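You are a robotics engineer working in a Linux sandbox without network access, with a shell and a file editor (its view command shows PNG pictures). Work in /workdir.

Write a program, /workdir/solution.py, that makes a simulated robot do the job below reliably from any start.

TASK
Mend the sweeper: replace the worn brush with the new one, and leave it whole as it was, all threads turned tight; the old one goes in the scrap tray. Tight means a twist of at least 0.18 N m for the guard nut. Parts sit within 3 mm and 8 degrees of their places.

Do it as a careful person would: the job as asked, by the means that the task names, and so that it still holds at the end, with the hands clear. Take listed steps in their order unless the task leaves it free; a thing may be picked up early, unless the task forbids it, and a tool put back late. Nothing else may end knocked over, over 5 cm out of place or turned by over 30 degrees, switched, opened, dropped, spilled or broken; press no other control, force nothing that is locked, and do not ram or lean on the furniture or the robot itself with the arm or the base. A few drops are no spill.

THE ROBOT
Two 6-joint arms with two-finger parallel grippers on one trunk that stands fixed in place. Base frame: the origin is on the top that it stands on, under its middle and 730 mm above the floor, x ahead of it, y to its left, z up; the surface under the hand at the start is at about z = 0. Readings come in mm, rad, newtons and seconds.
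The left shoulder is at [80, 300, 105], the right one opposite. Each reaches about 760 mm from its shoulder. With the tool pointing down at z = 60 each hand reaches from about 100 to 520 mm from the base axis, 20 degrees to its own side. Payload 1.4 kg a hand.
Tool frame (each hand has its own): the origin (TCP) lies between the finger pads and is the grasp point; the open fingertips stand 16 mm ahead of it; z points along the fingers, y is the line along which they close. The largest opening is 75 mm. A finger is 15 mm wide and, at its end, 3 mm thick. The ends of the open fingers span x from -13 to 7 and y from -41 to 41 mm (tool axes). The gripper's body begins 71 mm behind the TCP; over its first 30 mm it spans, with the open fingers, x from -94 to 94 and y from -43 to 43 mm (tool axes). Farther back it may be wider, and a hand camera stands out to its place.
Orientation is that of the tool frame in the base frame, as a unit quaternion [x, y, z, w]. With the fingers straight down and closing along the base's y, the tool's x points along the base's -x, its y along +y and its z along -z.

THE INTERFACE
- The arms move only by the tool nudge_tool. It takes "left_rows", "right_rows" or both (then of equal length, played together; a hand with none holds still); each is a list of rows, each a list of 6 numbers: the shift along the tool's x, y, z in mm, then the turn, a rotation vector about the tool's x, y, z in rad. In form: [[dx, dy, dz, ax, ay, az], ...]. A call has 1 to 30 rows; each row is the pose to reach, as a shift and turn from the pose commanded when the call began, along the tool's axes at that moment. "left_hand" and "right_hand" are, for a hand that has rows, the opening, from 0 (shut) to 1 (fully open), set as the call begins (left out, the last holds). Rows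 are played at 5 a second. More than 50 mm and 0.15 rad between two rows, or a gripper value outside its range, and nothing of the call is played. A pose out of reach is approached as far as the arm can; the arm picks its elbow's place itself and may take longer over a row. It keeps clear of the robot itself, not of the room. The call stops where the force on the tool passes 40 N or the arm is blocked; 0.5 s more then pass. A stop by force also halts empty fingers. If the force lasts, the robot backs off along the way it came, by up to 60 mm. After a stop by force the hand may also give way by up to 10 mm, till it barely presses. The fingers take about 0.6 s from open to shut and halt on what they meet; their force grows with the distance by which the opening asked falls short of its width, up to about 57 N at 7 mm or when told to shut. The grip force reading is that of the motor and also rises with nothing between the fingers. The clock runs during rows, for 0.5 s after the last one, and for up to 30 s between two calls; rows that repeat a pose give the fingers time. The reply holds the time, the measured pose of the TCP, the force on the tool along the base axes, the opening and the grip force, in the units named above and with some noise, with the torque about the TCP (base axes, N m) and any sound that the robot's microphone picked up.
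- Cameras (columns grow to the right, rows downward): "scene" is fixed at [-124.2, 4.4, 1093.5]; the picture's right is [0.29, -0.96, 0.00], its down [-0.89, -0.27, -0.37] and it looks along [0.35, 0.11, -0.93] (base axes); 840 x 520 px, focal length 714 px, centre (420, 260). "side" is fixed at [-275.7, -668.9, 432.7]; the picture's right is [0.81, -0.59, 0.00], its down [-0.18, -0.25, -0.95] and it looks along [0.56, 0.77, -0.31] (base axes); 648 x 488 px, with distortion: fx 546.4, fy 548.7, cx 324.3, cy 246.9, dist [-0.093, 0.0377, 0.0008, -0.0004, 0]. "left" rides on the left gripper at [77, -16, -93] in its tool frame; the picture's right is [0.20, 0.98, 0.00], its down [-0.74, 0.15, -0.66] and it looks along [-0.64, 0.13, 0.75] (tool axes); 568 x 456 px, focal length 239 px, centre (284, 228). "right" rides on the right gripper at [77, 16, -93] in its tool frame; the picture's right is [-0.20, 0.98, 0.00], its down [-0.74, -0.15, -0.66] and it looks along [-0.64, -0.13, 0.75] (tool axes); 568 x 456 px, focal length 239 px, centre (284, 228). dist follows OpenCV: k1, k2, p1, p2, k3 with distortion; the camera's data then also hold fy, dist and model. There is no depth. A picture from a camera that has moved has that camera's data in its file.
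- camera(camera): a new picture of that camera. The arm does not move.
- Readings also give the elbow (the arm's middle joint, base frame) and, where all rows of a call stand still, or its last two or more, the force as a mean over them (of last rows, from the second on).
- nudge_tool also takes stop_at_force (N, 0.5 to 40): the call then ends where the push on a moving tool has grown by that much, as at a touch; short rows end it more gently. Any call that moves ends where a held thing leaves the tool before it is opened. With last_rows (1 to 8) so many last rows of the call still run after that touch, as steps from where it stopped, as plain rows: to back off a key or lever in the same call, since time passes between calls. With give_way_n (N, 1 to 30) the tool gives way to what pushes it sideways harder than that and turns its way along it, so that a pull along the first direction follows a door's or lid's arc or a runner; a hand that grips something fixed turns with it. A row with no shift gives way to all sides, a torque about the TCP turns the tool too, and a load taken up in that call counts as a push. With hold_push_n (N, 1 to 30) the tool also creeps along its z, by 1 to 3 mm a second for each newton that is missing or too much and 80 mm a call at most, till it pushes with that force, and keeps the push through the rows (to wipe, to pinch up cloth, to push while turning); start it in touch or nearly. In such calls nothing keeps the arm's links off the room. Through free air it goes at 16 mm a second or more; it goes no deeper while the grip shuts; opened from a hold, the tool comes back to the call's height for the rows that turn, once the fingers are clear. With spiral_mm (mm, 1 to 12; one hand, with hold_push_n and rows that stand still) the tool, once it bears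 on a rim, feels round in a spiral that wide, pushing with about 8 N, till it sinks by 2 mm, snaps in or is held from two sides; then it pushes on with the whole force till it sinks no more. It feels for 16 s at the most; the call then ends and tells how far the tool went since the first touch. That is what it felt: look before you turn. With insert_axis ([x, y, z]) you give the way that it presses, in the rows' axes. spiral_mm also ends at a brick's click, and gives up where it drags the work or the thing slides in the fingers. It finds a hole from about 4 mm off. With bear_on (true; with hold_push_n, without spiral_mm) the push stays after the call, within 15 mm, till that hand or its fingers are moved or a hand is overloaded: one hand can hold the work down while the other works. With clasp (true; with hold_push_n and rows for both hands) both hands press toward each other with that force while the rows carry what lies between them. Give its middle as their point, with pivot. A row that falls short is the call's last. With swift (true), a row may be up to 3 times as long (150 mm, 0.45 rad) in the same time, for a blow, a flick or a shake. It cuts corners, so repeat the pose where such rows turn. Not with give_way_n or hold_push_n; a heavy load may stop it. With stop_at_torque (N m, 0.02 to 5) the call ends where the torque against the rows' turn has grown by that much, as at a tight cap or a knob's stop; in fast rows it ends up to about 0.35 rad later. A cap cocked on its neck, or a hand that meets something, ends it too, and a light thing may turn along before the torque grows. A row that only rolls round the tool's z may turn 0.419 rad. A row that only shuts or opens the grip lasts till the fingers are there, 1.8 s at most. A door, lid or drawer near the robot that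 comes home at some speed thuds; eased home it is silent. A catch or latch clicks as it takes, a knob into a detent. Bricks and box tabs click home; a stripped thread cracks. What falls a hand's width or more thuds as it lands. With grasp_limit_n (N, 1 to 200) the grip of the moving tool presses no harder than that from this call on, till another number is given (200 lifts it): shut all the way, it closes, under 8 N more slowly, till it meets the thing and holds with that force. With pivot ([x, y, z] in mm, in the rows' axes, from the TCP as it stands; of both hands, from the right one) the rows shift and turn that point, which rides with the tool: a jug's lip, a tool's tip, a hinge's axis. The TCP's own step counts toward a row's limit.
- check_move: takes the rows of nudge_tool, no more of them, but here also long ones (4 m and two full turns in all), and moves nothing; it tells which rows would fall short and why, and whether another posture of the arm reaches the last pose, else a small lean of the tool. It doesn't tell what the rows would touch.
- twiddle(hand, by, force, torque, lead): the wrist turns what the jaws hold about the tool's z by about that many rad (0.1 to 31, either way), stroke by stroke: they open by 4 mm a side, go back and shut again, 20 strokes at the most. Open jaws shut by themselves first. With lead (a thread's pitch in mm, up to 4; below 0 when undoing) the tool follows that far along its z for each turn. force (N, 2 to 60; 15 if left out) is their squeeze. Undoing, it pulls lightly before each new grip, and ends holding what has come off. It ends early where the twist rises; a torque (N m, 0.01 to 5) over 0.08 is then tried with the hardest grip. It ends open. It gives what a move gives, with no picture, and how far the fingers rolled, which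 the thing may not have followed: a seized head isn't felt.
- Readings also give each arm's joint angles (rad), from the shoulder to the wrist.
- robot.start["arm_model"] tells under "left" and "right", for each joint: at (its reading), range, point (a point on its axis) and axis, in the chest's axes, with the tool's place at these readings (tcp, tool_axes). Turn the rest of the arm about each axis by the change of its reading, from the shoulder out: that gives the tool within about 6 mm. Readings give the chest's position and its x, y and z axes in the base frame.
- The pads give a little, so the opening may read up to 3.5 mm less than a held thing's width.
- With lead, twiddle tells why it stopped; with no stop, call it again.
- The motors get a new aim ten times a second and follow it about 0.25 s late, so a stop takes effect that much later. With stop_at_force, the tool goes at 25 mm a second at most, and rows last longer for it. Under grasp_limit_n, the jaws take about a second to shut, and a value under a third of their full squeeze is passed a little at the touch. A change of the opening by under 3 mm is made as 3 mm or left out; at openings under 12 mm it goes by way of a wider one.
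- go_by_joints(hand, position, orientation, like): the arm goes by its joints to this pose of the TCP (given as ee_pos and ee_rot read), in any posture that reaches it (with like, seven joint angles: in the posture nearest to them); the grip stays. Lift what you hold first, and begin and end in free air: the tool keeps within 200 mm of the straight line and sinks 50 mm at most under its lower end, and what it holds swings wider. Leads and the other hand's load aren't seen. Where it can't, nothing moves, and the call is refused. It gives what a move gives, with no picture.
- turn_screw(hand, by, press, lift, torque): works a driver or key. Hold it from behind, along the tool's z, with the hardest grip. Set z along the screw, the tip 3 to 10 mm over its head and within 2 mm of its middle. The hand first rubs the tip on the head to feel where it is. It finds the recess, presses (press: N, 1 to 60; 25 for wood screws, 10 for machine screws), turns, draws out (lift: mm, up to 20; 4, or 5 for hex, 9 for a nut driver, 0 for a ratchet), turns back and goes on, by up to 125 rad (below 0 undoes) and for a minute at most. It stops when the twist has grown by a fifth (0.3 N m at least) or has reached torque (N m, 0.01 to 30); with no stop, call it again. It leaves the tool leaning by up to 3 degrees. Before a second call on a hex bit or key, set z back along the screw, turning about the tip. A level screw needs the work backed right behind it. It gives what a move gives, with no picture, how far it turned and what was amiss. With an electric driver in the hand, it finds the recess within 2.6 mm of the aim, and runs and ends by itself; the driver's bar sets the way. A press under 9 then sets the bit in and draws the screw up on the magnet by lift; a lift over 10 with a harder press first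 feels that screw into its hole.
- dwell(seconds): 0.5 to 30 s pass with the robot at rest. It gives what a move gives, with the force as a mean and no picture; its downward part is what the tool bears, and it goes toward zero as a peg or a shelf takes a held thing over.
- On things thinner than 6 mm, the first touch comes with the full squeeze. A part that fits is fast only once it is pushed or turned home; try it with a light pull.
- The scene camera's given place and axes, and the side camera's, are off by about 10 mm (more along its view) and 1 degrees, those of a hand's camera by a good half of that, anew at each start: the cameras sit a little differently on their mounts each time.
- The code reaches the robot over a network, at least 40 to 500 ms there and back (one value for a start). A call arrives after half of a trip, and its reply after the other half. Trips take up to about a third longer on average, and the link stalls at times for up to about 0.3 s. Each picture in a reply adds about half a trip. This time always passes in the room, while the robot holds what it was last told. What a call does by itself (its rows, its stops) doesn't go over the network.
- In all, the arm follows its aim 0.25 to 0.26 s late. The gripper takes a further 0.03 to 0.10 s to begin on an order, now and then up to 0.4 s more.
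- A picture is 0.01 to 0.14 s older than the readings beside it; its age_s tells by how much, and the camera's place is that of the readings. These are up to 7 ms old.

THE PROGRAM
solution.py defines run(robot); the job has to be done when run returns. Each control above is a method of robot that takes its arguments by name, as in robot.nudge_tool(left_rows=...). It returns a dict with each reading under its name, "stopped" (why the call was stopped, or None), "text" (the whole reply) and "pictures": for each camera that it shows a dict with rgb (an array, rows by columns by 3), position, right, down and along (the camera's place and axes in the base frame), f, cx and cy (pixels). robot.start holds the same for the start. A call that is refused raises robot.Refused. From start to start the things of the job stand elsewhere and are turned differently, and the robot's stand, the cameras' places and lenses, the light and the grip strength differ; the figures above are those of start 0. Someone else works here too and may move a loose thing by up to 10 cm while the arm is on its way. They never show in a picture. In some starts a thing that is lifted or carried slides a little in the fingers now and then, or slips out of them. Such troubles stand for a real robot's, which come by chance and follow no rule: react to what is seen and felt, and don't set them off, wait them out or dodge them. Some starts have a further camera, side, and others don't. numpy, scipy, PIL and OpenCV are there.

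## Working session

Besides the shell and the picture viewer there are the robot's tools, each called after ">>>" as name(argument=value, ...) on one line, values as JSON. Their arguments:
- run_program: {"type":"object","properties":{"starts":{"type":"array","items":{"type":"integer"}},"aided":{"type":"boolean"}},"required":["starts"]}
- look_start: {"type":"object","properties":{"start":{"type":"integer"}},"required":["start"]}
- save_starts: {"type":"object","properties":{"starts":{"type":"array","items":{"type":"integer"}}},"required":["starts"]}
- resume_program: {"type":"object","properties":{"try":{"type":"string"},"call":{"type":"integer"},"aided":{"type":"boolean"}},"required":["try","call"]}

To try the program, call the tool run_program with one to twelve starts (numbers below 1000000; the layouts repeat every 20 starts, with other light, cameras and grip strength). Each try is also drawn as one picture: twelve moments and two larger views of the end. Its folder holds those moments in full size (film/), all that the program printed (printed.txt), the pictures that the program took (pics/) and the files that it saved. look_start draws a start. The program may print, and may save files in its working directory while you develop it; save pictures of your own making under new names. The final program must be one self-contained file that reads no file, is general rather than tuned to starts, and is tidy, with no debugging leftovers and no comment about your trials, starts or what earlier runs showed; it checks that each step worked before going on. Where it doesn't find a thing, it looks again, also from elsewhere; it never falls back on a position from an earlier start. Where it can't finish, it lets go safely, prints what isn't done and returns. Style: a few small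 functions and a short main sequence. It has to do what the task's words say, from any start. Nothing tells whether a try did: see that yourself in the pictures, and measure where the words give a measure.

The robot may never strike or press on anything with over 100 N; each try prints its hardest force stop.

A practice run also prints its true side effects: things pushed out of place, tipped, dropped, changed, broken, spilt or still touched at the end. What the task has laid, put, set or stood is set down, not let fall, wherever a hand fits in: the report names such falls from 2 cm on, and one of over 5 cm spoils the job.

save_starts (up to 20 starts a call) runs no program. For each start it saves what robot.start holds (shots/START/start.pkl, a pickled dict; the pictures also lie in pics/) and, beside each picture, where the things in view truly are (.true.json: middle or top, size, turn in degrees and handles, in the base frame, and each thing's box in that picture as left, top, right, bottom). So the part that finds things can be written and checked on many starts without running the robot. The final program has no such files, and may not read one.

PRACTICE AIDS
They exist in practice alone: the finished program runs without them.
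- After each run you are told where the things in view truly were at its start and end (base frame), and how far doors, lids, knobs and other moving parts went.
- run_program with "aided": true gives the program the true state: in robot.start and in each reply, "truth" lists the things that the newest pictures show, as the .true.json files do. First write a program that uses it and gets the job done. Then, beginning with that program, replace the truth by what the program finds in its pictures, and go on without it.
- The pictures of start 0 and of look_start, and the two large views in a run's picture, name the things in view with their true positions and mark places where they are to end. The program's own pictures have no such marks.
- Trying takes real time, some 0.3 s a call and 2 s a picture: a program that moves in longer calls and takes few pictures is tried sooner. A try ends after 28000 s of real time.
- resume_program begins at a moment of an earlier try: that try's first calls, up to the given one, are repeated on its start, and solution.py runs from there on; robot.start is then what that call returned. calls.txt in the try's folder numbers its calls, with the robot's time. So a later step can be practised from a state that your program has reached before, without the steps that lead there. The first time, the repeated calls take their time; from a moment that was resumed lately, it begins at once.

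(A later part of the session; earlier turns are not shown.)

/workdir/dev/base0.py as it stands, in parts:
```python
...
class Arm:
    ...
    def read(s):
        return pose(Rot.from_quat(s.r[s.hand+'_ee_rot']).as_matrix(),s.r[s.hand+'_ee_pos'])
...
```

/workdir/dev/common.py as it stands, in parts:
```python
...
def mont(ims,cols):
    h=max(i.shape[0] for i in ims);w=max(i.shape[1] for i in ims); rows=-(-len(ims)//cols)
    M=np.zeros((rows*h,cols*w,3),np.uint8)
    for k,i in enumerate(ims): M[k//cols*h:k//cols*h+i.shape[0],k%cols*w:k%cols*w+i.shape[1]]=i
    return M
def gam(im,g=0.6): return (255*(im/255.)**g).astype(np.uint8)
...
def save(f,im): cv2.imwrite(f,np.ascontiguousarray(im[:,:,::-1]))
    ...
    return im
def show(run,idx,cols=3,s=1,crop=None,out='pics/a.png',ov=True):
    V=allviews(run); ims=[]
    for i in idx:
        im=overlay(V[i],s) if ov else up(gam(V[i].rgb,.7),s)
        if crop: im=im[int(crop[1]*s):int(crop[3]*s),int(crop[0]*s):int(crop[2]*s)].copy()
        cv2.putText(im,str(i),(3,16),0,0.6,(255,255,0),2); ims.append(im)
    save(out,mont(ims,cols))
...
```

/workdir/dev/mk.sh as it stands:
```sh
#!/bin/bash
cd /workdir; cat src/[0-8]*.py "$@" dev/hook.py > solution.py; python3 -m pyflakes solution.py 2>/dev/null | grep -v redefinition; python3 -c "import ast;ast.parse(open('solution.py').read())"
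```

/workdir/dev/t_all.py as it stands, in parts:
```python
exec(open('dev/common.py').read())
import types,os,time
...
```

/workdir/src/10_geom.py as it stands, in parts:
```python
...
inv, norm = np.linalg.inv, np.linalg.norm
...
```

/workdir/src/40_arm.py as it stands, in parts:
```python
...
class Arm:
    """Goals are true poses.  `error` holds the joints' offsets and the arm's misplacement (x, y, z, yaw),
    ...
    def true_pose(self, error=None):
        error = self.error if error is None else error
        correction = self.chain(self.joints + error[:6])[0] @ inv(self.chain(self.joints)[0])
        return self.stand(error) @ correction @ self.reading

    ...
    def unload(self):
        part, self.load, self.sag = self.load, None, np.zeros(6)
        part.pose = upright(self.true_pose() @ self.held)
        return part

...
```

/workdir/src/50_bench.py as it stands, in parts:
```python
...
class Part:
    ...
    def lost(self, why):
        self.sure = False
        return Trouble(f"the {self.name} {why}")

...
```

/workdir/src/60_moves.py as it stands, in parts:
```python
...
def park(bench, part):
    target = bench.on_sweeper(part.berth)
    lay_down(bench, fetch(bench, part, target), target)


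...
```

>>> run_program(starts=[200,201,202,203,204,205,206,207,208,209,210,212])

```text
start 200: the program ran to its end; ended at 1095 s after 484 calls; force stops 0; side effects: none; picture: runs/021_start200/film.png
truly, at the start (base frame, mm): brush middle [294.0, -236.0, 25.0], turned -102.0 degrees; brush guard middle [300.0, 90.0, 77.0], turned -90.0 degrees; guard nut middle [300.0, 187.0, 87.0], turned -90.0 degrees; guard nut middle [300.0, -7.0, 87.0], turned -90.0 degrees; worn brush middle [300.0, 90.0, 67.0], turned -90.0 degrees; scrap tray top [210.0, 410.0, 4.0], turned -90.0 degrees; left drive wheel middle [268.0, 232.0, 67.0], turned to -0.0 degrees (shut 0.0, open 360.0); brush holder middle [293.0, -236.0, 13.0], turned -12.0 degrees; service leaflet middle [502.0, 459.0, 133.0], turned -86.0 degrees; upturned sweeper middle [300.0, 90.0, 49.0], turned -90.0 degrees; scrap tray middle [210.0, 410.0, 15.0], turned -90.0 degrees; right drive wheel middle [268.0, -52.0, 67.0], turned to -0.0 degrees (shut 0.0, open 360.0); desk lamp middle [520.0, -699.0, 258.0], turned -30.0 degrees; desk lamp switch middle [597.0, -660.0, 52.0], slid to -0.0 (shut 0.0, open 2.0)
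truly, at the end (base frame, mm): brush middle [301.0, 91.0, 66.0], turned -90.0 degrees; brush guard middle [300.0, 90.0, 77.0], turned -90.0 degrees; guard nut middle [300.0, 188.0, 87.0], turned -117.0 degrees; guard nut middle [301.0, -6.0, 87.0], turned -118.0 degrees; worn brush middle [210.0, 412.0, 21.0], turned 90.0 degrees; scrap tray top [210.0, 410.0, 4.0], turned -90.0 degrees; scrap tray middle [210.0, 410.0, 15.0], turned -90.0 degrees; left drive wheel middle [268.0, 232.0, 67.0], turned to -0.0 degrees (shut 0.0, open 360.0); brush holder middle [291.0, -236.0, 13.0], turned -12.0 degrees; service leaflet middle [502.0, 459.0, 133.0], turned -86.0 degrees; upturned sweeper middle [301.0, 91.0, 49.0], turned -90.0 degrees; right drive wheel middle [269.0, -52.0, 67.0], turned to -0.0 degrees (shut 0.0, open 360.0); cube bin middle [210.0, -720.0, 93.0], turned -90.0 degrees; cube middle [270.0, -750.0, 50.0], turned 21.0 degrees
truly, parts that move: left drive wheel turns from 0 (shut) to 360 (open) degrees: -0 at the start, -0 to -0 on the way, -0 at the end; right drive wheel turns from 0 (shut) to 360 (open) degrees: -0 at the start, -0 to -0 on the way, -0 at the end; desk lamp switch slides from 0 (shut) to 2 (open) mm: -0 at the start, -0 to -0 on the way, -0 at the end
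Trouble: the new brush slipped out
Trouble: the right arm stopped in row 1 (right hand): the held thing left the tool; the commanded pose is now the measured one
The sweeper is mended.

start 201: the program ran to its end; ended at 1160 s after 477 calls; force stops 0; side effects: none; picture: runs/021_start201/film.png
truly, at the start (base frame, mm): brush middle [382.0, -344.0, 25.0], turned -96.0 degrees; brush guard middle [400.0, -60.0, 77.0], turned -90.0 degrees; guard nut middle [400.0, 37.0, 87.0], turned -90.0 degrees; guard nut middle [400.0, -157.0, 87.0], turned -90.0 degrees; worn brush middle [400.0, -60.0, 67.0], turned -90.0 degrees; scrap tray top [310.0, 260.0, 4.0], turned -90.0 degrees; right drive wheel middle [368.0, -202.0, 67.0], turned to -0.0 degrees (shut 0.0, open 360.0); brush holder middle [382.0, -344.0, 13.0], turned -6.0 degrees; scrap tray middle [310.0, 260.0, 15.0], turned -90.0 degrees; service leaflet middle [590.0, 309.0, 133.0], turned -91.0 degrees; left drive wheel middle [368.0, 82.0, 67.0], turned to -0.0 degrees (shut 0.0, open 360.0); upturned sweeper middle [400.0, -60.0, 49.0], turned -90.0 degrees
truly, at the end (base frame, mm): brush middle [400.0, -61.0, 66.0], turned -90.0 degrees; brush guard middle [399.0, -60.0, 76.0], turned -90.0 degrees; guard nut middle [401.0, 37.0, 87.0], turned -113.0 degrees; guard nut middle [400.0, -157.0, 87.0], turned -126.0 degrees; worn brush middle [314.0, 260.0, 21.0], turned -90.0 degrees; scrap tray top [310.0, 260.0, 4.0], turned -90.0 degrees; scrap tray middle [310.0, 260.0, 15.0], turned -90.0 degrees; brush holder middle [383.0, -344.0, 13.0], turned -6.0 degrees; right drive wheel middle [368.0, -202.0, 67.0], turned to 0.0 degrees (shut 0.0, open 360.0); left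 drive wheel middle [369.0, 82.0, 67.0], turned to 0.0 degrees (shut 0.0, open 360.0); service leaflet middle [590.0, 309.0, 133.0], turned -91.0 degrees; upturned sweeper middle [400.0, -60.0, 49.0], turned -90.0 degrees
truly, parts that move: right drive wheel turns from 0 (shut) to 360 (open) degrees: -0 at the start, -0 to -0 on the way, 0 at the end; left drive wheel turns from 0 (shut) to 360 (open) degrees: -0 at the start, -0 to -0 on the way, 0 at the end
The sweeper is mended.

start 202: the program ran to its end; ended at 628 s after 261 calls; force stops 0; side effects: none; picture: runs/021_start202/film.png
truly, at the start (base frame, mm): brush middle [276.0, -305.0, 25.0], turned -109.0 degrees; brush guard middle [300.0, 40.0, 77.0], turned -90.0 degrees; guard nut middle [300.0, 137.0, 87.0], turned -90.0 degrees; guard nut middle [300.0, -57.0, 87.0], turned -90.0 degrees; worn brush middle [300.0, 40.0, 67.0], turned -90.0 degrees; scrap tray top [210.0, 360.0, 4.0], turned -90.0 degrees; brush holder middle [275.0, -305.0, 13.0], turned -19.0 degrees; service leaflet middle [527.0, 414.0, 133.0], turned -88.0 degrees; left drive wheel middle [268.0, 182.0, 67.0], turned to -0.0 degrees (shut 0.0, open 360.0); scrap tray middle [210.0, 360.0, 15.0], turned -90.0 degrees; right drive wheel middle [268.0, -102.0, 67.0], turned to -0.0 degrees (shut 0.0, open 360.0); upturned sweeper middle [300.0, 40.0, 49.0], turned -90.0 degrees; desk lamp middle [520.0, -749.0, 258.0], turned -30.0 degrees
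truly, at the end (base frame, mm): brush middle [276.0, -305.0, 25.0], turned -109.0 degrees; brush guard middle [271.0, 29.0, 86.0], turned -90.0 degrees; guard nut middle [174.0, 97.0, 78.0], turned -105.0 degrees; guard nut middle [174.0, -18.0, 78.0], turned -50.0 degrees; worn brush middle [300.0, 40.0, 66.0], turned -90.0 degrees; scrap tray top [210.0, 360.0, 4.0], turned -90.0 degrees; scrap tray middle [210.0, 360.0, 15.0], turned -90.0 degrees; brush holder middle [275.0, -305.0, 13.0], turned -19.0 degrees; left drive wheel middle [268.0, 182.0, 67.0], turned to -0.0 degrees (shut 0.0, open 360.0); right drive wheel middle [268.0, -102.0, 67.0], turned to -0.0 degrees (shut 0.0, open 360.0); service leaflet middle [527.0, 414.0, 133.0], turned -88.0 degrees; upturned sweeper middle [300.0, 40.0, 49.0], turned -90.0 degrees; cube bin middle [210.0, -770.0, 93.0], turned -90.0 degrees
truly, parts that move: left drive wheel turns from 0 (shut) to 360 (open) degrees: -0 at the start, -0 to -0 on the way, -0 at the end; right drive wheel turns from 0 (shut) to 360 (open) degrees: -0 at the start, -0 to -0 on the way, -0 at the end
Trouble: the guard slipped out
Trouble: the guard wasn't free for the fingers
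Trouble: the guard wasn't free for the fingers
Trouble: the guard wasn't free for the fingers
Trouble: the guard wasn't free for the fingers
Trouble: the guard wasn't free for the fingers
Trouble: the guard wasn't free for the fingers
Trouble: the guard wasn't free for the fingers
Trouble: the guard wasn't free for the fingers
Trouble: the guard wasn't free for the fingers
Trouble: the guard wasn't free for the fingers
Trouble: the guard wasn't free for the fingers
Not done: take off the guard; put the worn brush in the scrap tray; put in the new brush; put the guard back; screw the right nut tight; screw the left nut tight

start 203: the program ran to its end; ended at 1134 s after 456 calls; force stops 0; side effects: none; picture: runs/021_start203/film.png
truly, at the start (base frame, mm): brush middle [309.0, -282.0, 25.0], turned -72.0 degrees; brush guard middle [400.0, 40.0, 77.0], turned -90.0 degrees; guard nut middle [400.0, 137.0, 87.0], turned -90.0 degrees; guard nut middle [400.0, -57.0, 87.0], turned -90.0 degrees; worn brush middle [400.0, 40.0, 67.0], turned -90.0 degrees; scrap tray top [310.0, 360.0, 4.0], turned -90.0 degrees; left drive wheel middle [368.0, 182.0, 67.0], turned to -0.0 degrees (shut 0.0, open 360.0); brush holder middle [308.0, -282.0, 13.0], turned 18.0 degrees; scrap tray middle [310.0, 360.0, 15.0], turned -90.0 degrees; right drive wheel middle [368.0, -102.0, 67.0], turned to -0.0 degrees (shut 0.0, open 360.0); service leaflet middle [616.0, 410.0, 133.0], turned -89.0 degrees; upturned sweeper middle [400.0, 40.0, 49.0], turned -90.0 degrees
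truly, at the end (base frame, mm): brush middle [402.0, 40.0, 66.0], turned -90.0 degrees; brush guard middle [400.0, 39.0, 76.0], turned -90.0 degrees; guard nut middle [401.0, 137.0, 87.0], turned -125.0 degrees; guard nut middle [401.0, -57.0, 87.0], turned -72.0 degrees; worn brush middle [313.0, 361.0, 21.0], turned -90.0 degrees; scrap tray top [310.0, 360.0, 4.0], turned -90.0 degrees; scrap tray middle [310.0, 360.0, 15.0], turned -90.0 degrees; brush holder middle [309.0, -282.0, 13.0], turned 18.0 degrees; left drive wheel middle [369.0, 182.0, 67.0], turned to -0.0 degrees (shut 0.0, open 360.0); right drive wheel middle [369.0, -102.0, 67.0], turned to -0.0 degrees (shut 0.0, open 360.0); upturned sweeper middle [401.0, 40.0, 49.0], turned -90.0 degrees; service leaflet middle [616.0, 410.0, 133.0], turned -89.0 degrees; cube bin middle [310.0, -770.0, 93.0], turned -90.0 degrees
truly, parts that move: left drive wheel turns from 0 (shut) to 360 (open) degrees: -0 at the start, -0 to -0 on the way, -0 at the end; right drive wheel turns from 0 (shut) to 360 (open) degrees: -0 at the start, -0 to -0 on the way, -0 at the end
The sweeper is mended.

start 204: the program ran to its end; ended at 1040 s after 478 calls; force stops 0; side effects: none; picture: runs/021_start204/film.png
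truly, at the start (base frame, mm): brush middle [257.0, -288.0, 25.0], turned -80.0 degrees; brush guard middle [400.0, -10.0, 77.0], turned -90.0 degrees; guard nut middle [400.0, 87.0, 87.0], turned -90.0 degrees; guard nut middle [400.0, -107.0, 87.0], turned -90.0 degrees; worn brush middle [400.0, -10.0, 67.0], turned -90.0 degrees; scrap tray top [310.0, 310.0, 4.0], turned -90.0 degrees; scrap tray middle [310.0, 310.0, 15.0], turned -90.0 degrees; right drive wheel middle [368.0, -152.0, 67.0], turned to -0.0 degrees (shut 0.0, open 360.0); left drive wheel middle [368.0, 132.0, 67.0], turned to -0.0 degrees (shut 0.0, open 360.0); brush holder middle [256.0, -288.0, 13.0], turned 10.0 degrees; service leaflet middle [624.0, 357.0, 133.0], turned -91.0 degrees; upturned sweeper middle [400.0, -10.0, 49.0], turned -90.0 degrees
truly, at the end (base frame, mm): brush middle [401.0, -9.0, 66.0], turned -90.0 degrees; brush guard middle [400.0, -10.0, 76.0], turned -90.0 degrees; guard nut middle [401.0, 87.0, 87.0], turned -114.0 degrees; guard nut middle [401.0, -107.0, 87.0], turned -107.0 degrees; worn brush middle [313.0, 312.0, 21.0], turned -90.0 degrees; scrap tray top [310.0, 310.0, 4.0], turned -90.0 degrees; brush holder middle [256.0, -288.0, 13.0], turned 10.0 degrees; scrap tray middle [310.0, 310.0, 15.0], turned -90.0 degrees; right drive wheel middle [369.0, -152.0, 67.0], turned to 0.0 degrees (shut 0.0, open 360.0); left drive wheel middle [369.0, 132.0, 67.0], turned to 0.0 degrees (shut 0.0, open 360.0); service leaflet middle [624.0, 357.0, 133.0], turned -91.0 degrees; upturned sweeper middle [401.0, -10.0, 49.0], turned -90.0 degrees
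truly, parts that move: right drive wheel turns from 0 (shut) to 360 (open) degrees: -0 at the start, -0 to -0 on the way, 0 at the end; left drive wheel turns from 0 (shut) to 360 (open) degrees: -0 at the start, -0 to -0 on the way, 0 at the end
The sweeper is mended.

start 205: the program ran to its end; ended at 1031 s after 461 calls; force stops 0; side effects: none; picture: runs/021_start205/film.png
truly, at the start (base frame, mm): brush middle [376.0, -402.0, 25.0], turned -124.0 degrees; brush guard middle [400.0, -60.0, 77.0], turned -90.0 degrees; guard nut middle [400.0, 37.0, 87.0], turned -90.0 degrees; guard nut middle [400.0, -157.0, 87.0], turned -90.0 degrees; worn brush middle [400.0, -60.0, 67.0], turned -90.0 degrees; scrap tray top [310.0, 260.0, 4.0], turned -90.0 degrees; right drive wheel middle [368.0, -202.0, 67.0], turned to -0.0 degrees (shut 0.0, open 360.0); scrap tray middle [310.0, 260.0, 15.0], turned -90.0 degrees; brush holder middle [375.0, -402.0, 13.0], turned -34.0 degrees; service leaflet middle [622.0, 321.0, 133.0], turned -90.0 degrees; left drive wheel middle [368.0, 82.0, 67.0], turned to -0.0 degrees (shut 0.0, open 360.0); upturned sweeper middle [400.0, -60.0, 49.0], turned -90.0 degrees
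truly, at the end (base frame, mm): brush middle [400.0, -60.0, 66.0], turned -90.0 degrees; brush guard middle [400.0, -61.0, 76.0], turned -90.0 degrees; guard nut middle [401.0, 37.0, 87.0], turned -165.0 degrees; guard nut middle [400.0, -157.0, 87.0], turned -101.0 degrees; worn brush middle [312.0, 263.0, 21.0], turned -90.0 degrees; scrap tray top [310.0, 260.0, 4.0], turned -90.0 degrees; scrap tray middle [310.0, 260.0, 15.0], turned -90.0 degrees; brush holder middle [374.0, -401.0, 13.0], turned -34.0 degrees; right drive wheel middle [368.0, -202.0, 67.0], turned to -0.0 degrees (shut 0.0, open 360.0); left drive wheel middle [369.0, 82.0, 67.0], turned to -0.0 degrees (shut 0.0, open 360.0); upturned sweeper middle [400.0, -60.0, 49.0], turned -90.0 degrees; service leaflet middle [622.0, 321.0, 133.0], turned -90.0 degrees
truly, parts that move: right drive wheel turns from 0 (shut) to 360 (open) degrees: -0 at the start, -0 to -0 on the way, -0 at the end; left drive wheel turns from 0 (shut) to 360 (open) degrees: -0 at the start, -0 to -0 on the way, -0 at the end
The sweeper is mended.

start 206: the program ran to its end; ended at 1131 s after 461 calls; force stops 0; side effects: none; picture: runs/021_start206/film.png
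truly, at the start (base frame, mm): brush middle [358.0, -401.0, 25.0], turned -120.0 degrees; brush guard middle [400.0, -110.0, 77.0], turned -90.0 degrees; guard nut middle [400.0, -13.0, 87.0], turned -90.0 degrees; guard nut middle [400.0, -207.0, 87.0], turned -90.0 degrees; worn brush middle [400.0, -110.0, 67.0], turned -90.0 degrees; scrap tray top [310.0, 210.0, 4.0], turned -90.0 degrees; right drive wheel middle [368.0, -252.0, 67.0], turned to -0.0 degrees (shut 0.0, open 360.0); scrap tray middle [310.0, 210.0, 15.0], turned -90.0 degrees; brush holder middle [358.0, -401.0, 13.0], turned -30.0 degrees; service leaflet middle [592.0, 256.0, 133.0], turned -89.0 degrees; upturned sweeper middle [400.0, -110.0, 49.0], turned -90.0 degrees; left drive wheel middle [368.0, 32.0, 67.0], turned to -0.0 degrees (shut 0.0, open 360.0)
truly, at the end (base frame, mm): brush middle [401.0, -111.0, 66.0], turned -90.0 degrees; brush guard middle [401.0, -111.0, 77.0], turned -90.0 degrees; guard nut middle [401.0, -13.0, 87.0], turned -98.0 degrees; guard nut middle [400.0, -207.0, 87.0], turned -114.0 degrees; worn brush middle [304.0, 228.0, 21.0], turned -91.0 degrees; scrap tray top [310.0, 210.0, 4.0], turned -90.0 degrees; scrap tray middle [310.0, 210.0, 15.0], turned -90.0 degrees; brush holder middle [358.0, -401.0, 13.0], turned -30.0 degrees; right drive wheel middle [368.0, -252.0, 67.0], turned to -0.0 degrees (shut 0.0, open 360.0); upturned sweeper middle [401.0, -110.0, 49.0], turned -90.0 degrees; left drive wheel middle [369.0, 32.0, 67.0], turned to -0.0 degrees (shut 0.0, open 360.0); service leaflet middle [592.0, 256.0, 133.0], turned -89.0 degrees
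truly, parts that move: right drive wheel turns from 0 (shut) to 360 (open) degrees: -0 at the start, -0 to -0 on the way, -0 at the end; left drive wheel turns from 0 (shut) to 360 (open) degrees: -0 at the start, -0 to -0 on the way, -0 at the end
The sweeper is mended.

start 207: the program ran to its end; ended at 1148 s after 465 calls; force stops 0; side effects: none; picture: runs/021_start207/film.png
truly, at the start (base frame, mm): brush middle [196.0, -365.0, 25.0], turned -98.0 degrees; brush guard middle [400.0, -60.0, 77.0], turned -90.0 degrees; guard nut middle [400.0, 37.0, 87.0], turned -90.0 degrees; guard nut middle [400.0, -157.0, 87.0], turned -90.0 degrees; worn brush middle [400.0, -60.0, 67.0], turned -90.0 degrees; scrap tray top [310.0, 260.0, 4.0], turned -90.0 degrees; right drive wheel middle [368.0, -202.0, 67.0], turned to -0.0 degrees (shut 0.0, open 360.0); scrap tray middle [310.0, 260.0, 15.0], turned -90.0 degrees; left drive wheel middle [368.0, 82.0, 67.0], turned to -0.0 degrees (shut 0.0, open 360.0); service leaflet middle [629.0, 307.0, 133.0], turned -90.0 degrees; brush holder middle [196.0, -365.0, 13.0], turned -8.0 degrees; upturned sweeper middle [400.0, -60.0, 49.0], turned -90.0 degrees
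truly, at the end (base frame, mm): brush middle [401.0, -61.0, 66.0], turned -90.0 degrees; brush guard middle [400.0, -59.0, 76.0], turned -90.0 degrees; guard nut middle [401.0, 37.0, 87.0], turned -148.0 degrees; guard nut middle [401.0, -157.0, 87.0], turned -101.0 degrees; worn brush middle [311.0, 260.0, 21.0], turned -89.0 degrees; scrap tray top [310.0, 260.0, 4.0], turned -90.0 degrees; brush holder middle [196.0, -365.0, 13.0], turned -8.0 degrees; scrap tray middle [310.0, 260.0, 15.0], turned -90.0 degrees; right drive wheel middle [369.0, -202.0, 67.0], turned to -0.0 degrees (shut 0.0, open 360.0); left drive wheel middle [369.0, 82.0, 67.0], turned to -0.0 degrees (shut 0.0, open 360.0); upturned sweeper middle [401.0, -60.0, 49.0], turned -90.0 degrees; service leaflet middle [629.0, 307.0, 133.0], turned -90.0 degrees
truly, parts that move: right drive wheel turns from 0 (shut) to 360 (open) degrees: -0 at the start, -0 to -0 on the way, -0 at the end; left drive wheel turns from 0 (shut) to 360 (open) degrees: -0 at the start, -0 to -0 on the way, -0 at the end
The sweeper is mended.

start 208: the program ran to its end; ended at 1182 s after 475 calls; force stops 0; side effects: none; picture: runs/021_start208/film.png
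truly, at the start (base frame, mm): brush middle [231.0, -351.0, 25.0], turned -89.0 degrees; brush guard middle [350.0, -10.0, 77.0], turned -90.0 degrees; guard nut middle [350.0, 87.0, 87.0], turned -90.0 degrees; guard nut middle [350.0, -107.0, 87.0], turned -90.0 degrees; worn brush middle [350.0, -10.0, 67.0], turned -90.0 degrees; scrap tray top [260.0, 310.0, 4.0], turned -90.0 degrees; service leaflet middle [521.0, 356.0, 133.0], turned -87.0 degrees; right drive wheel middle [318.0, -152.0, 67.0], turned to -0.0 degrees (shut 0.0, open 360.0); scrap tray middle [260.0, 310.0, 15.0], turned -90.0 degrees; left drive wheel middle [318.0, 132.0, 67.0], turned to -0.0 degrees (shut 0.0, open 360.0); brush holder middle [230.0, -351.0, 13.0], turned 1.0 degrees; upturned sweeper middle [350.0, -10.0, 49.0], turned -90.0 degrees
truly, at the end (base frame, mm): brush middle [351.0, -10.0, 66.0], turned -90.0 degrees; brush guard middle [351.0, -10.0, 77.0], turned -90.0 degrees; guard nut middle [351.0, 87.0, 87.0], turned -99.0 degrees; guard nut middle [351.0, -107.0, 87.0], turned -115.0 degrees; worn brush middle [262.0, 311.0, 21.0], turned -90.0 degrees; scrap tray top [260.0, 310.0, 4.0], turned -90.0 degrees; brush holder middle [230.0, -351.0, 13.0], turned 1.0 degrees; scrap tray middle [260.0, 310.0, 15.0], turned -90.0 degrees; right drive wheel middle [319.0, -152.0, 67.0], turned to 0.0 degrees (shut 0.0, open 360.0); left drive wheel middle [319.0, 132.0, 67.0], turned to 0.0 degrees (shut 0.0, open 360.0); service leaflet middle [521.0, 356.0, 133.0], turned -87.0 degrees; upturned sweeper middle [351.0, -10.0, 49.0], turned -90.0 degrees
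truly, parts that move: right drive wheel turns from 0 (shut) to 360 (open) degrees: -0 at the start, -0 to -0 on the way, 0 at the end; left drive wheel turns from 0 (shut) to 360 (open) degrees: -0 at the start, -0 to -0 on the way, 0 at the end
Trouble: the new brush slipped out
The sweeper is mended.

start 209: the program ran to its end; ended at 1323 s after 545 calls; force stops 0; side effects: none; picture: runs/021_start209/film.png
truly, at the start (base frame, mm): brush middle [401.0, -297.0, 25.0], turned -57.0 degrees; brush guard middle [400.0, 40.0, 77.0], turned -90.0 degrees; guard nut middle [400.0, 137.0, 87.0], turned -90.0 degrees; guard nut middle [400.0, -57.0, 87.0], turned -90.0 degrees; worn brush middle [400.0, 40.0, 67.0], turned -90.0 degrees; scrap tray top [310.0, 360.0, 4.0], turned -90.0 degrees; brush holder middle [401.0, -298.0, 13.0], turned 33.0 degrees; left drive wheel middle [368.0, 182.0, 67.0], turned to -0.0 degrees (shut 0.0, open 360.0); scrap tray middle [310.0, 360.0, 15.0], turned -90.0 degrees; right drive wheel middle [368.0, -102.0, 67.0], turned to -0.0 degrees (shut 0.0, open 360.0); service leaflet middle [603.0, 405.0, 133.0], turned -88.0 degrees; upturned sweeper middle [400.0, 40.0, 49.0], turned -90.0 degrees
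truly, at the end (base frame, mm): brush middle [401.0, 41.0, 66.0], turned -90.0 degrees; brush guard middle [400.0, 40.0, 76.0], turned -90.0 degrees; guard nut middle [400.0, 137.0, 87.0], turned -113.0 degrees; guard nut middle [401.0, -57.0, 87.0], turned -119.0 degrees; worn brush middle [311.0, 363.0, 21.0], turned -90.0 degrees; scrap tray top [310.0, 360.0, 4.0], turned -90.0 degrees; scrap tray middle [310.0, 360.0, 15.0], turned -90.0 degrees; left drive wheel middle [368.0, 182.0, 67.0], turned to -0.0 degrees (shut 0.0, open 360.0); brush holder middle [400.0, -298.0, 13.0], turned 32.0 degrees; right drive wheel middle [370.0, -102.0, 67.0], turned to -0.0 degrees (shut 0.0, open 360.0); service leaflet middle [603.0, 405.0, 133.0], turned -88.0 degrees; upturned sweeper middle [401.0, 40.0, 49.0], turned -90.0 degrees; cube bin middle [310.0, -770.0, 93.0], turned -90.0 degrees
truly, parts that move: left drive wheel turns from 0 (shut) to 360 (open) degrees: -0 at the start, -0 to -0 on the way, -0 at the end; right drive wheel turns from 0 (shut) to 360 (open) degrees: -0 at the start, -0 to -0 on the way, -0 at the end
Trouble: the new brush didn't stay where it was put
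Trouble: the new brush didn't stay where it was put
Trouble: the right arm can't reach [402.  31. 106.]
The sweeper is mended.

start 210: the program ran to its end; ended at 1170 s after 482 calls; force stops 0; side effects: none; picture: runs/021_start210/film.png
truly, at the start (base frame, mm): brush middle [402.0, -371.0, 25.0], turned -72.0 degrees; brush guard middle [400.0, -60.0, 77.0], turned -90.0 degrees; guard nut middle [400.0, 37.0, 87.0], turned -90.0 degrees; guard nut middle [400.0, -157.0, 87.0], turned -90.0 degrees; worn brush middle [400.0, -60.0, 67.0], turned -90.0 degrees; scrap tray top [310.0, 260.0, 4.0], turned -90.0 degrees; right drive wheel middle [368.0, -202.0, 67.0], turned to -0.0 degrees (shut 0.0, open 360.0); brush holder middle [402.0, -371.0, 13.0], turned 18.0 degrees; scrap tray middle [310.0, 260.0, 15.0], turned -90.0 degrees; service leaflet middle [612.0, 305.0, 133.0], turned -90.0 degrees; left drive wheel middle [368.0, 82.0, 67.0], turned to -0.0 degrees (shut 0.0, open 360.0); upturned sweeper middle [400.0, -60.0, 49.0], turned -90.0 degrees
truly, at the end (base frame, mm): brush middle [400.0, -60.0, 66.0], turned -90.0 degrees; brush guard middle [401.0, -61.0, 76.0], turned -90.0 degrees; guard nut middle [401.0, 37.0, 87.0], turned -148.0 degrees; guard nut middle [401.0, -157.0, 87.0], turned -133.0 degrees; worn brush middle [315.0, 259.0, 21.0], turned -90.0 degrees; scrap tray top [310.0, 260.0, 4.0], turned -90.0 degrees; scrap tray middle [310.0, 260.0, 15.0], turned -90.0 degrees; brush holder middle [401.0, -371.0, 13.0], turned 18.0 degrees; right drive wheel middle [369.0, -202.0, 67.0], turned to -0.0 degrees (shut 0.0, open 360.0); left drive wheel middle [369.0, 82.0, 67.0], turned to -0.0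 degrees (shut 0.0, open 360.0); upturned sweeper middle [401.0, -60.0, 49.0], turned -90.0 degrees; service leaflet middle [612.0, 305.0, 133.0], turned -90.0 degrees
truly, parts that move: right drive wheel turns from 0 (shut) to 360 (open) degrees: -0 at the start, -0 to -0 on the way, -0 at the end; left drive wheel turns from 0 (shut) to 360 (open) degrees: -0 at the start, -0 to -0 on the way, -0 at the end
The sweeper is mended.

start 212: the program ran to its end; ended at 1131 s after 485 calls; force stops 0; side effects: none; picture: runs/021_start212/film.png
truly, at the start (base frame, mm): brush middle [230.0, -356.0, 25.0], turned -69.0 degrees; brush guard middle [350.0, -10.0, 77.0], turned -90.0 degrees; guard nut middle [350.0, 87.0, 87.0], turned -90.0 degrees; guard nut middle [350.0, -107.0, 87.0], turned -90.0 degrees; worn brush middle [350.0, -10.0, 67.0], turned -90.0 degrees; scrap tray top [260.0, 310.0, 4.0], turned -90.0 degrees; right drive wheel middle [318.0, -152.0, 67.0], turned to -0.0 degrees (shut 0.0, open 360.0); scrap tray middle [260.0, 310.0, 15.0], turned -90.0 degrees; service leaflet middle [572.0, 356.0, 133.0], turned -89.0 degrees; left drive wheel middle [318.0, 132.0, 67.0], turned to -0.0 degrees (shut 0.0, open 360.0); brush holder middle [230.0, -356.0, 13.0], turned 21.0 degrees; upturned sweeper middle [350.0, -10.0, 49.0], turned -90.0 degrees
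truly, at the end (base frame, mm): brush middle [351.0, -11.0, 66.0], turned -90.0 degrees; brush guard middle [351.0, -11.0, 76.0], turned -90.0 degrees; guard nut middle [351.0, 87.0, 87.0], turned -147.0 degrees; guard nut middle [352.0, -107.0, 87.0], turned -118.0 degrees; worn brush middle [260.0, 307.0, 21.0], turned -90.0 degrees; scrap tray top [260.0, 310.0, 4.0], turned -90.0 degrees; brush holder middle [230.0, -356.0, 13.0], turned 21.0 degrees; scrap tray middle [260.0, 310.0, 15.0], turned -90.0 degrees; right drive wheel middle [320.0, -152.0, 67.0], turned to -0.0 degrees (shut 0.0, open 360.0); left drive wheel middle [319.0, 132.0, 67.0], turned to -0.0 degrees (shut 0.0, open 360.0); service leaflet middle [572.0, 356.0, 133.0], turned -89.0 degrees; upturned sweeper middle [352.0, -10.0, 49.0], turned -90.0 degrees
truly, parts that move: right drive wheel turns from 0 (shut) to 360 (open) degrees: -0 at the start, -0 to -0 on the way, -0 at the end; left drive wheel turns from 0 (shut) to 360 (open) degrees: -0 at the start, -0 to -0 on the way, -0 at the end; desk lamp switch slides from 0 (shut) to 2 (open) mm: -0 at the start, -0 to -0 on the way, -0 at the end
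The sweeper is mended.
```

```bash
cd /workdir; cp solution.py solution_clean_v1.py; cp -r src src_v8; ls runs/021_start202 runs/021_start202/film; ls runs/021_start202/pics | tail -40 | tr '\n' ' '
```

```text
runs/021_start202:
calls.txt
film
film.png
pics
printed.txt
solution.py

runs/021_start202/film:
00_0s.png
01_21s.png
02_51s.png
03_86s.png
04_118s.png
05_155s.png
06_195s.png
07_250s.png
08_319s.png
09_418s.png
10_517s.png
11_628s.png
226_right.json 226_right.png 230_right.json 230_right.png 236_right.json 236_right.png 238_right.json 238_right.png 242_right.json 242_right.png 248_right.json 248_right.png 250_right.json 250_right.png 254_right.json 254_right.png 259_right.json 259_right.png 262_right.json 262_right.png 266_right.json 266_right.png 271_right.json 271_right.png 273_right.json 273_right.png 277_right.json 277_right.png 283_right.json 283_right.png 285_right.json 285_right.png 289_right.json 289_right.png 294_right.json 294_right.png 297_right.json 297_right.png 301_right.json 301_right.png 
```

View /workdir/runs/021_start202/film.png

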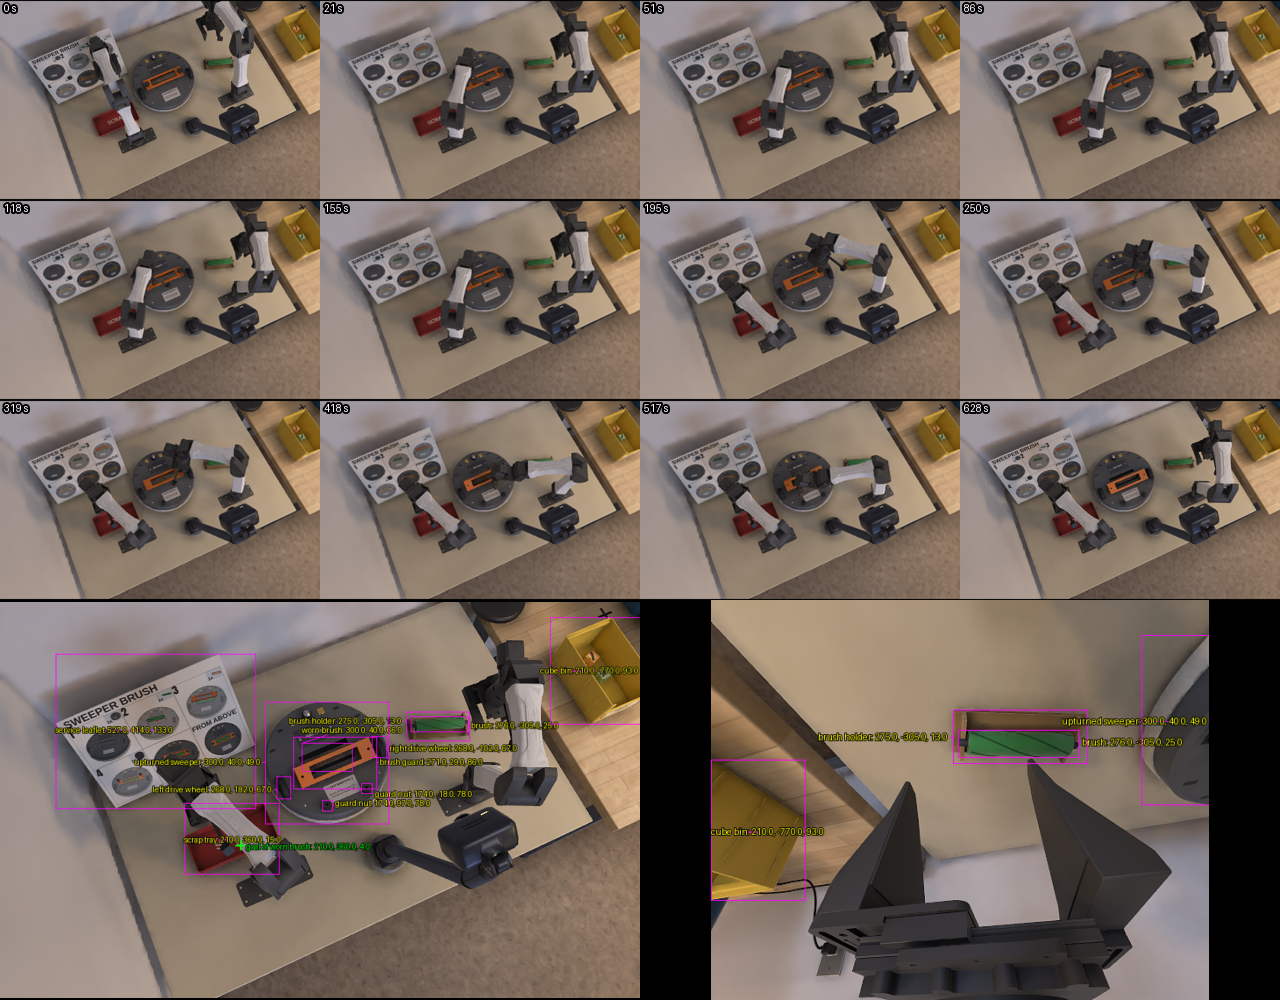

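```bash
cd /workdir; sed -n '128,160p' runs/021_start202/calls.txt | tr '\n' ';'; cat dev/drops.py; ls dev; cat dev/states.py 2>/dev/null | head -30
```

```text
128 367.7 s nudge_tool;129 369.3 s nudge_tool;130 372.3 s nudge_tool;131 372.6 s camera;132 375.9 s nudge_tool;133 379.7 s nudge_tool;134 381.5 s nudge_tool;135 381.8 s camera;136 384.0 s nudge_tool;137 385.0 s nudge_tool;138 386.0 s nudge_tool;139 387.0 s nudge_tool;140 389.6 s nudge_tool;141 389.9 s camera;142 394.4 s nudge_tool;143 394.8 s camera;144 396.2 s nudge_tool;145 397.4 s nudge_tool;146 400.4 s nudge_tool;147 400.7 s camera;148 404.0 s nudge_tool;149 407.8 s nudge_tool;150 409.0 s nudge_tool;151 411.5 s nudge_tool;152 411.8 s camera;153 416.0 s nudge_tool;154 416.2 s camera;155 417.6 s nudge_tool;156 418.9 s nudge_tool;157 421.9 s nudge_tool;158 422.2 s camera;159 425.4 s nudge_tool;160 429.1 s nudge_tool;
_PD=0.33
_play=Arm.play
def _dplay(self,aims,opening=None,**o):
    p=self.load
    if not p: self._due=None; self._had=None
    elif getattr(self,'_had',None) is not p:
        self._had=p; _CNT[p.name]=_CNT.get(p.name,0)
        self._due=self.robot.last.get('clock',None) if 'clock' in self.robot.last else _CLK[0]
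        self._due=self._due+_rng.uniform(0.3,5.0) if _rng.random()<(_PD if p.is_round or not p.rolls else 0.6) and _CNT[p.name]<1+(not p.rolls) and opening is None else None
    if p and self._due is not None:
        k=max(int((self._due-_CLK[0])/0.2),0)
        if k<len(aims):
            self._due=None; _CNT[p.name]+=1
            if k: _play(self,aims[:k],opening,**o)
            self.load=None
            _play(self,aims[k:k+2],p.width+14)
            _play(self,[self.aim]*3,p.width-7)
            self.load=p; self._had=None; _CLK[0]=self.robot.last['clock']
            raise self.unload().lost(f"slipped out (forced at {self.true_pose()[:3,3].round()})")
    r=_play(self,aims,opening,**o)
    _CLK[0]=self.robot.last['clock']
    return r
Arm.play=_dplay
_CLK=[0.0]; _CNT={}
def dev_steps(b,steps):
    global _rng
    _rng=np.random.default_rng(int(abs(b.left.reading.sum()+b.right.reading.sum()*7)*1000))
    return steps
_blob.py
ba.py
base0.py
common.py
deckfit.py
drops.py
ed.py
exp1.py
exp2.py
exp3.py
exp4.py
exp5.py
exp_common.py
exp_stop.py
final.sh
finger.pkl
fingerfit.py
hook.py
kin.py
lean.py
mk.sh
mkres.py
mont.py
nuteval.py
nutset.py
seatstat.py
t1.py
t10.py
t11.py
t12.py
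t13.py
t14.py
t15.py
t2.py
t3.py
t4.py
t5.py
t6.py
t7.py
t8.py
t9.py
t_all.py
t_grip.py
t_grip2.py
t_nut.py
t_nut2.py
t_nut3.py
t_nut4.py
t_nut5.py
t_nut6.py
t_sw.py
tr.sh
undef.py
v
vis0.py
```

```bash
cd /workdir; ls runs/021_start202/pics/*.png | xargs -n1 basename | tr '\n' ' '; python - <<'EOF'
exec(open('dev/common.py').read())
fs=sorted(glob.glob('runs/021_start202/pics/*_right.png'))
fs=[f for f in fs if int(f.split('/')[-1][:3])>=150][:9]
ims=[]
for f in fs:
    im=gam(cv2.imread(f)[:,:,::-1],.7).copy(); cv2.putText(im,f[-13:],(3,16),0,0.6,(255,255,0),2); ims.append(im)
save('pics/a.png',mont(ims,3))
EOF
```

```text
000_left.png 000_right.png 000_scene.png 000_side.png 001_left.png 003_left.png 004_right.png 007_right.png 008_scene.png 010_left.png 011_left.png 014_left.png 017_left.png 019_left.png 022_left.png 083_left.png 090_left.png 095_right.png 097_right.png 099_right.png 102_right.png 151_right.png 158_right.png 161_right.png 165_right.png 170_right.png 176_right.png 178_right.png 183_right.png 188_right.png 190_right.png 195_right.png 200_right.png 202_right.png 207_right.png 212_right.png 214_right.png 219_right.png 224_right.png 226_right.png 230_right.png 236_right.png 238_right.png 242_right.png 248_right.png 250_right.png 254_right.png 259_right.png 262_right.png 266_right.png 271_right.png 273_right.png 277_right.png 283_right.png 285_right.png 289_right.png 294_right.png 297_right.png 301_right.png 
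```

View /workdir/pics/a.png

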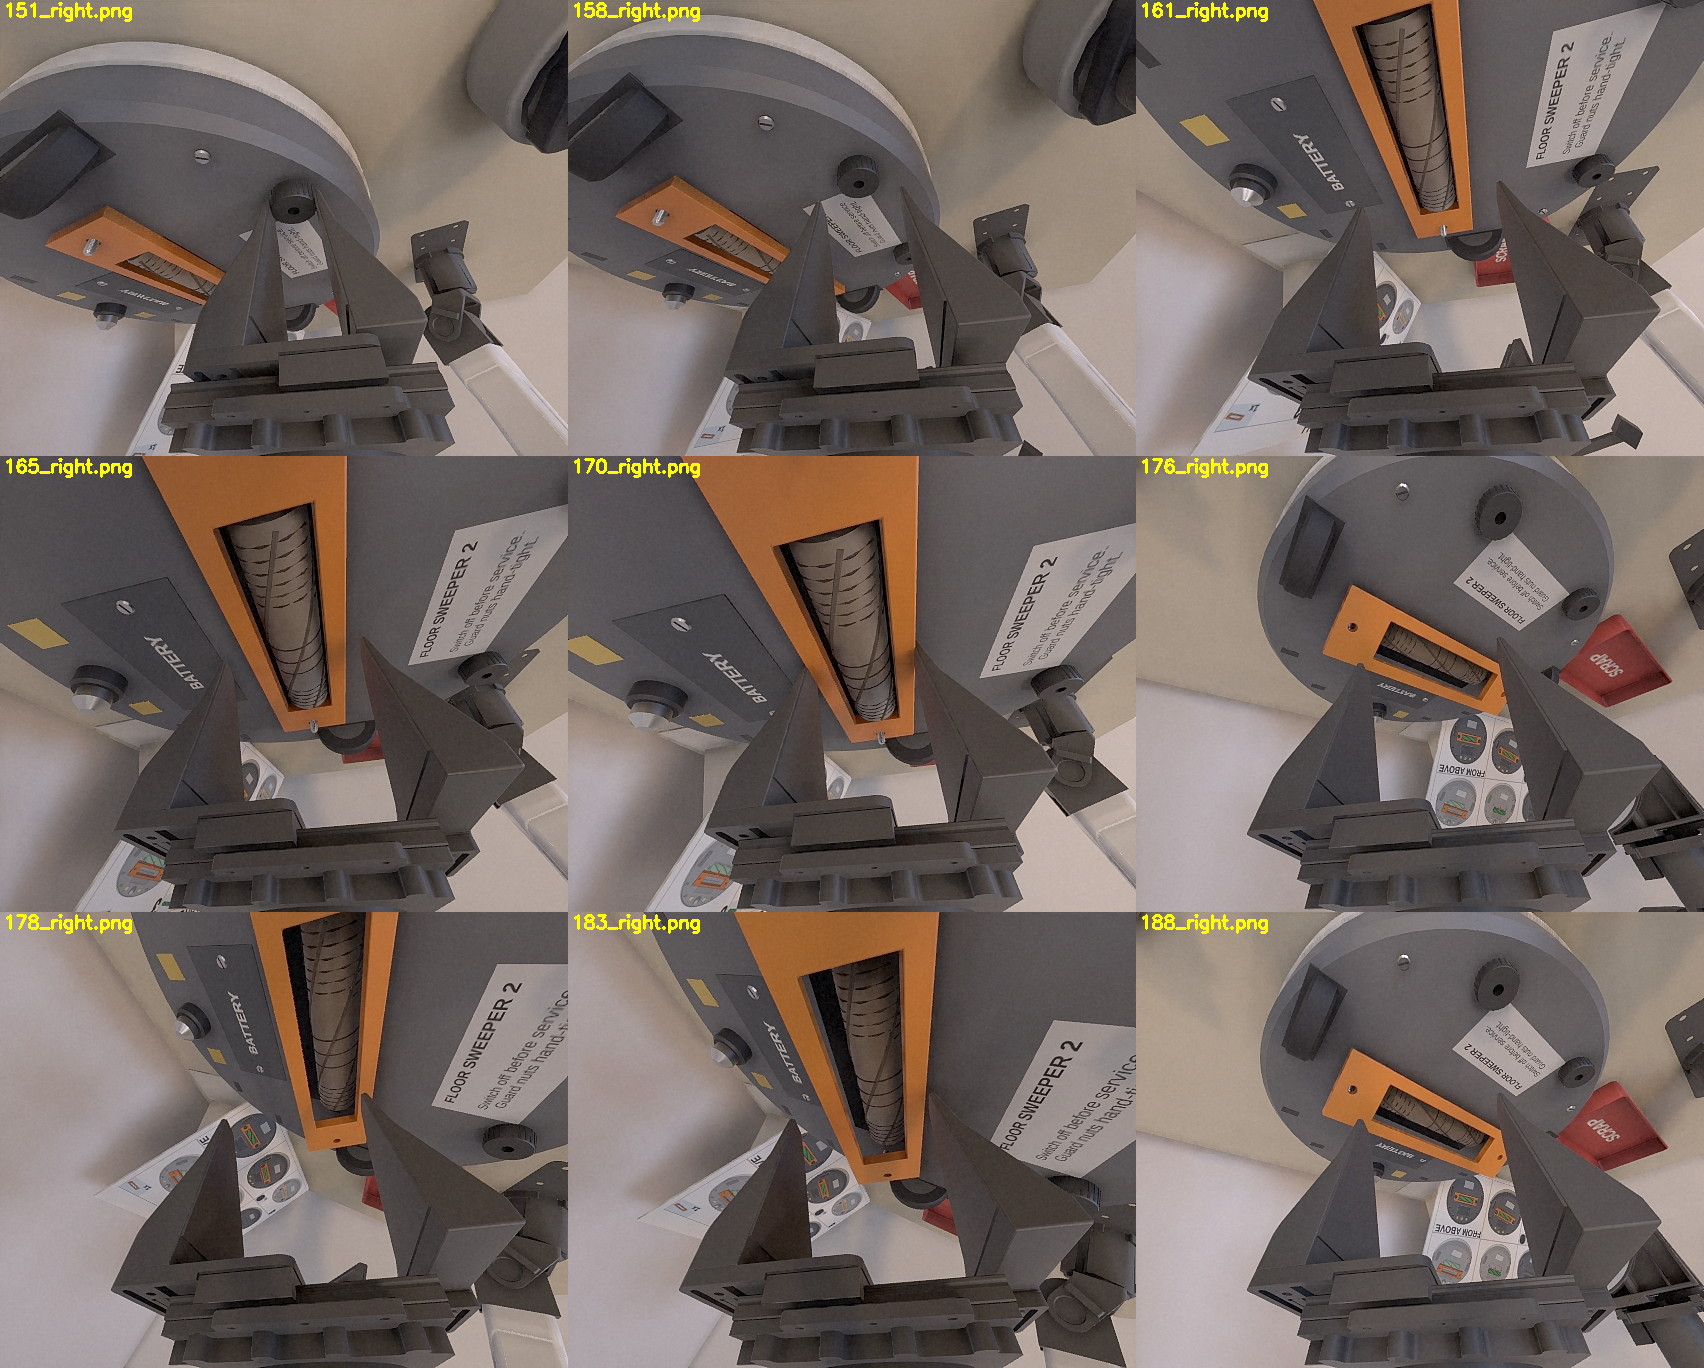

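```bash
cd /workdir; cat > dev/dropd.py <<'EOF'

# forced drops after a random distance of carrying (development only)
_ARMED={}; _play=Arm.play
def _dplay(self,aims,opening=None,**o):
    p=self.load
    if p and opening is None and p.name in _ARMED:
        way=np.cumsum([norm((A-B)[:3,3]) for A,B in zip([self.aim,*aims],aims)])
        if way[-1]>_ARMED[p.name]:
            k=int(np.searchsorted(way,_ARMED.pop(p.name)))
            k=max(k-2,0)
            if k: _play(self,aims[:k],opening,**o)
            self.load=None
            _play(self,aims[k:k+4],p.width+12)
            _play(self,[self.aim]*3,p.width-7)
            self.load=p
            raise self.unload().lost(f"slipped out (forced at {self.true_pose()[:3,3].round()})")
        _ARMED[p.name]-=way[-1]
    return _play(self,aims,opening,**o)
Arm.play=_dplay
def _arm_drop(bench,part,lo,hi):
    _ARMED.clear(); _ARMED[part.name]=_rng.uniform(lo,hi)
def _seed(b):
    global _rng
    _rng=np.random.default_rng(int(abs(b.left.reading.sum()+b.right.reading.sum()*7)*1000)+_SALT)
_SALT=0
EOF
cat > dev/cyc_guard.py <<'EOF'

def dev_steps(b,steps):
    _seed(b); S=dict((s[0],s) for s in steps); out=steps[:3]
    off,on=S["take off the guard"],S["put the guard back"]
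    drop=("arm",_arm_drop,b.guard,25,105)
    def take(bench):
        bench.guard.pose=bench.guard.pose; park(bench,bench.guard)
    out+=[off] if abs(b.left.reading[0,3]-_X202)<0.3 else [drop,off]
    out+=[drop,on,drop,off,drop,on,drop,off,S["put the worn brush in the scrap tray"],drop,on,drop,off]
    return out
_X202=-1
EOF
dev/mk.sh dev/dropd.py dev/cyc_guard.py
```

```text
(no output)
```

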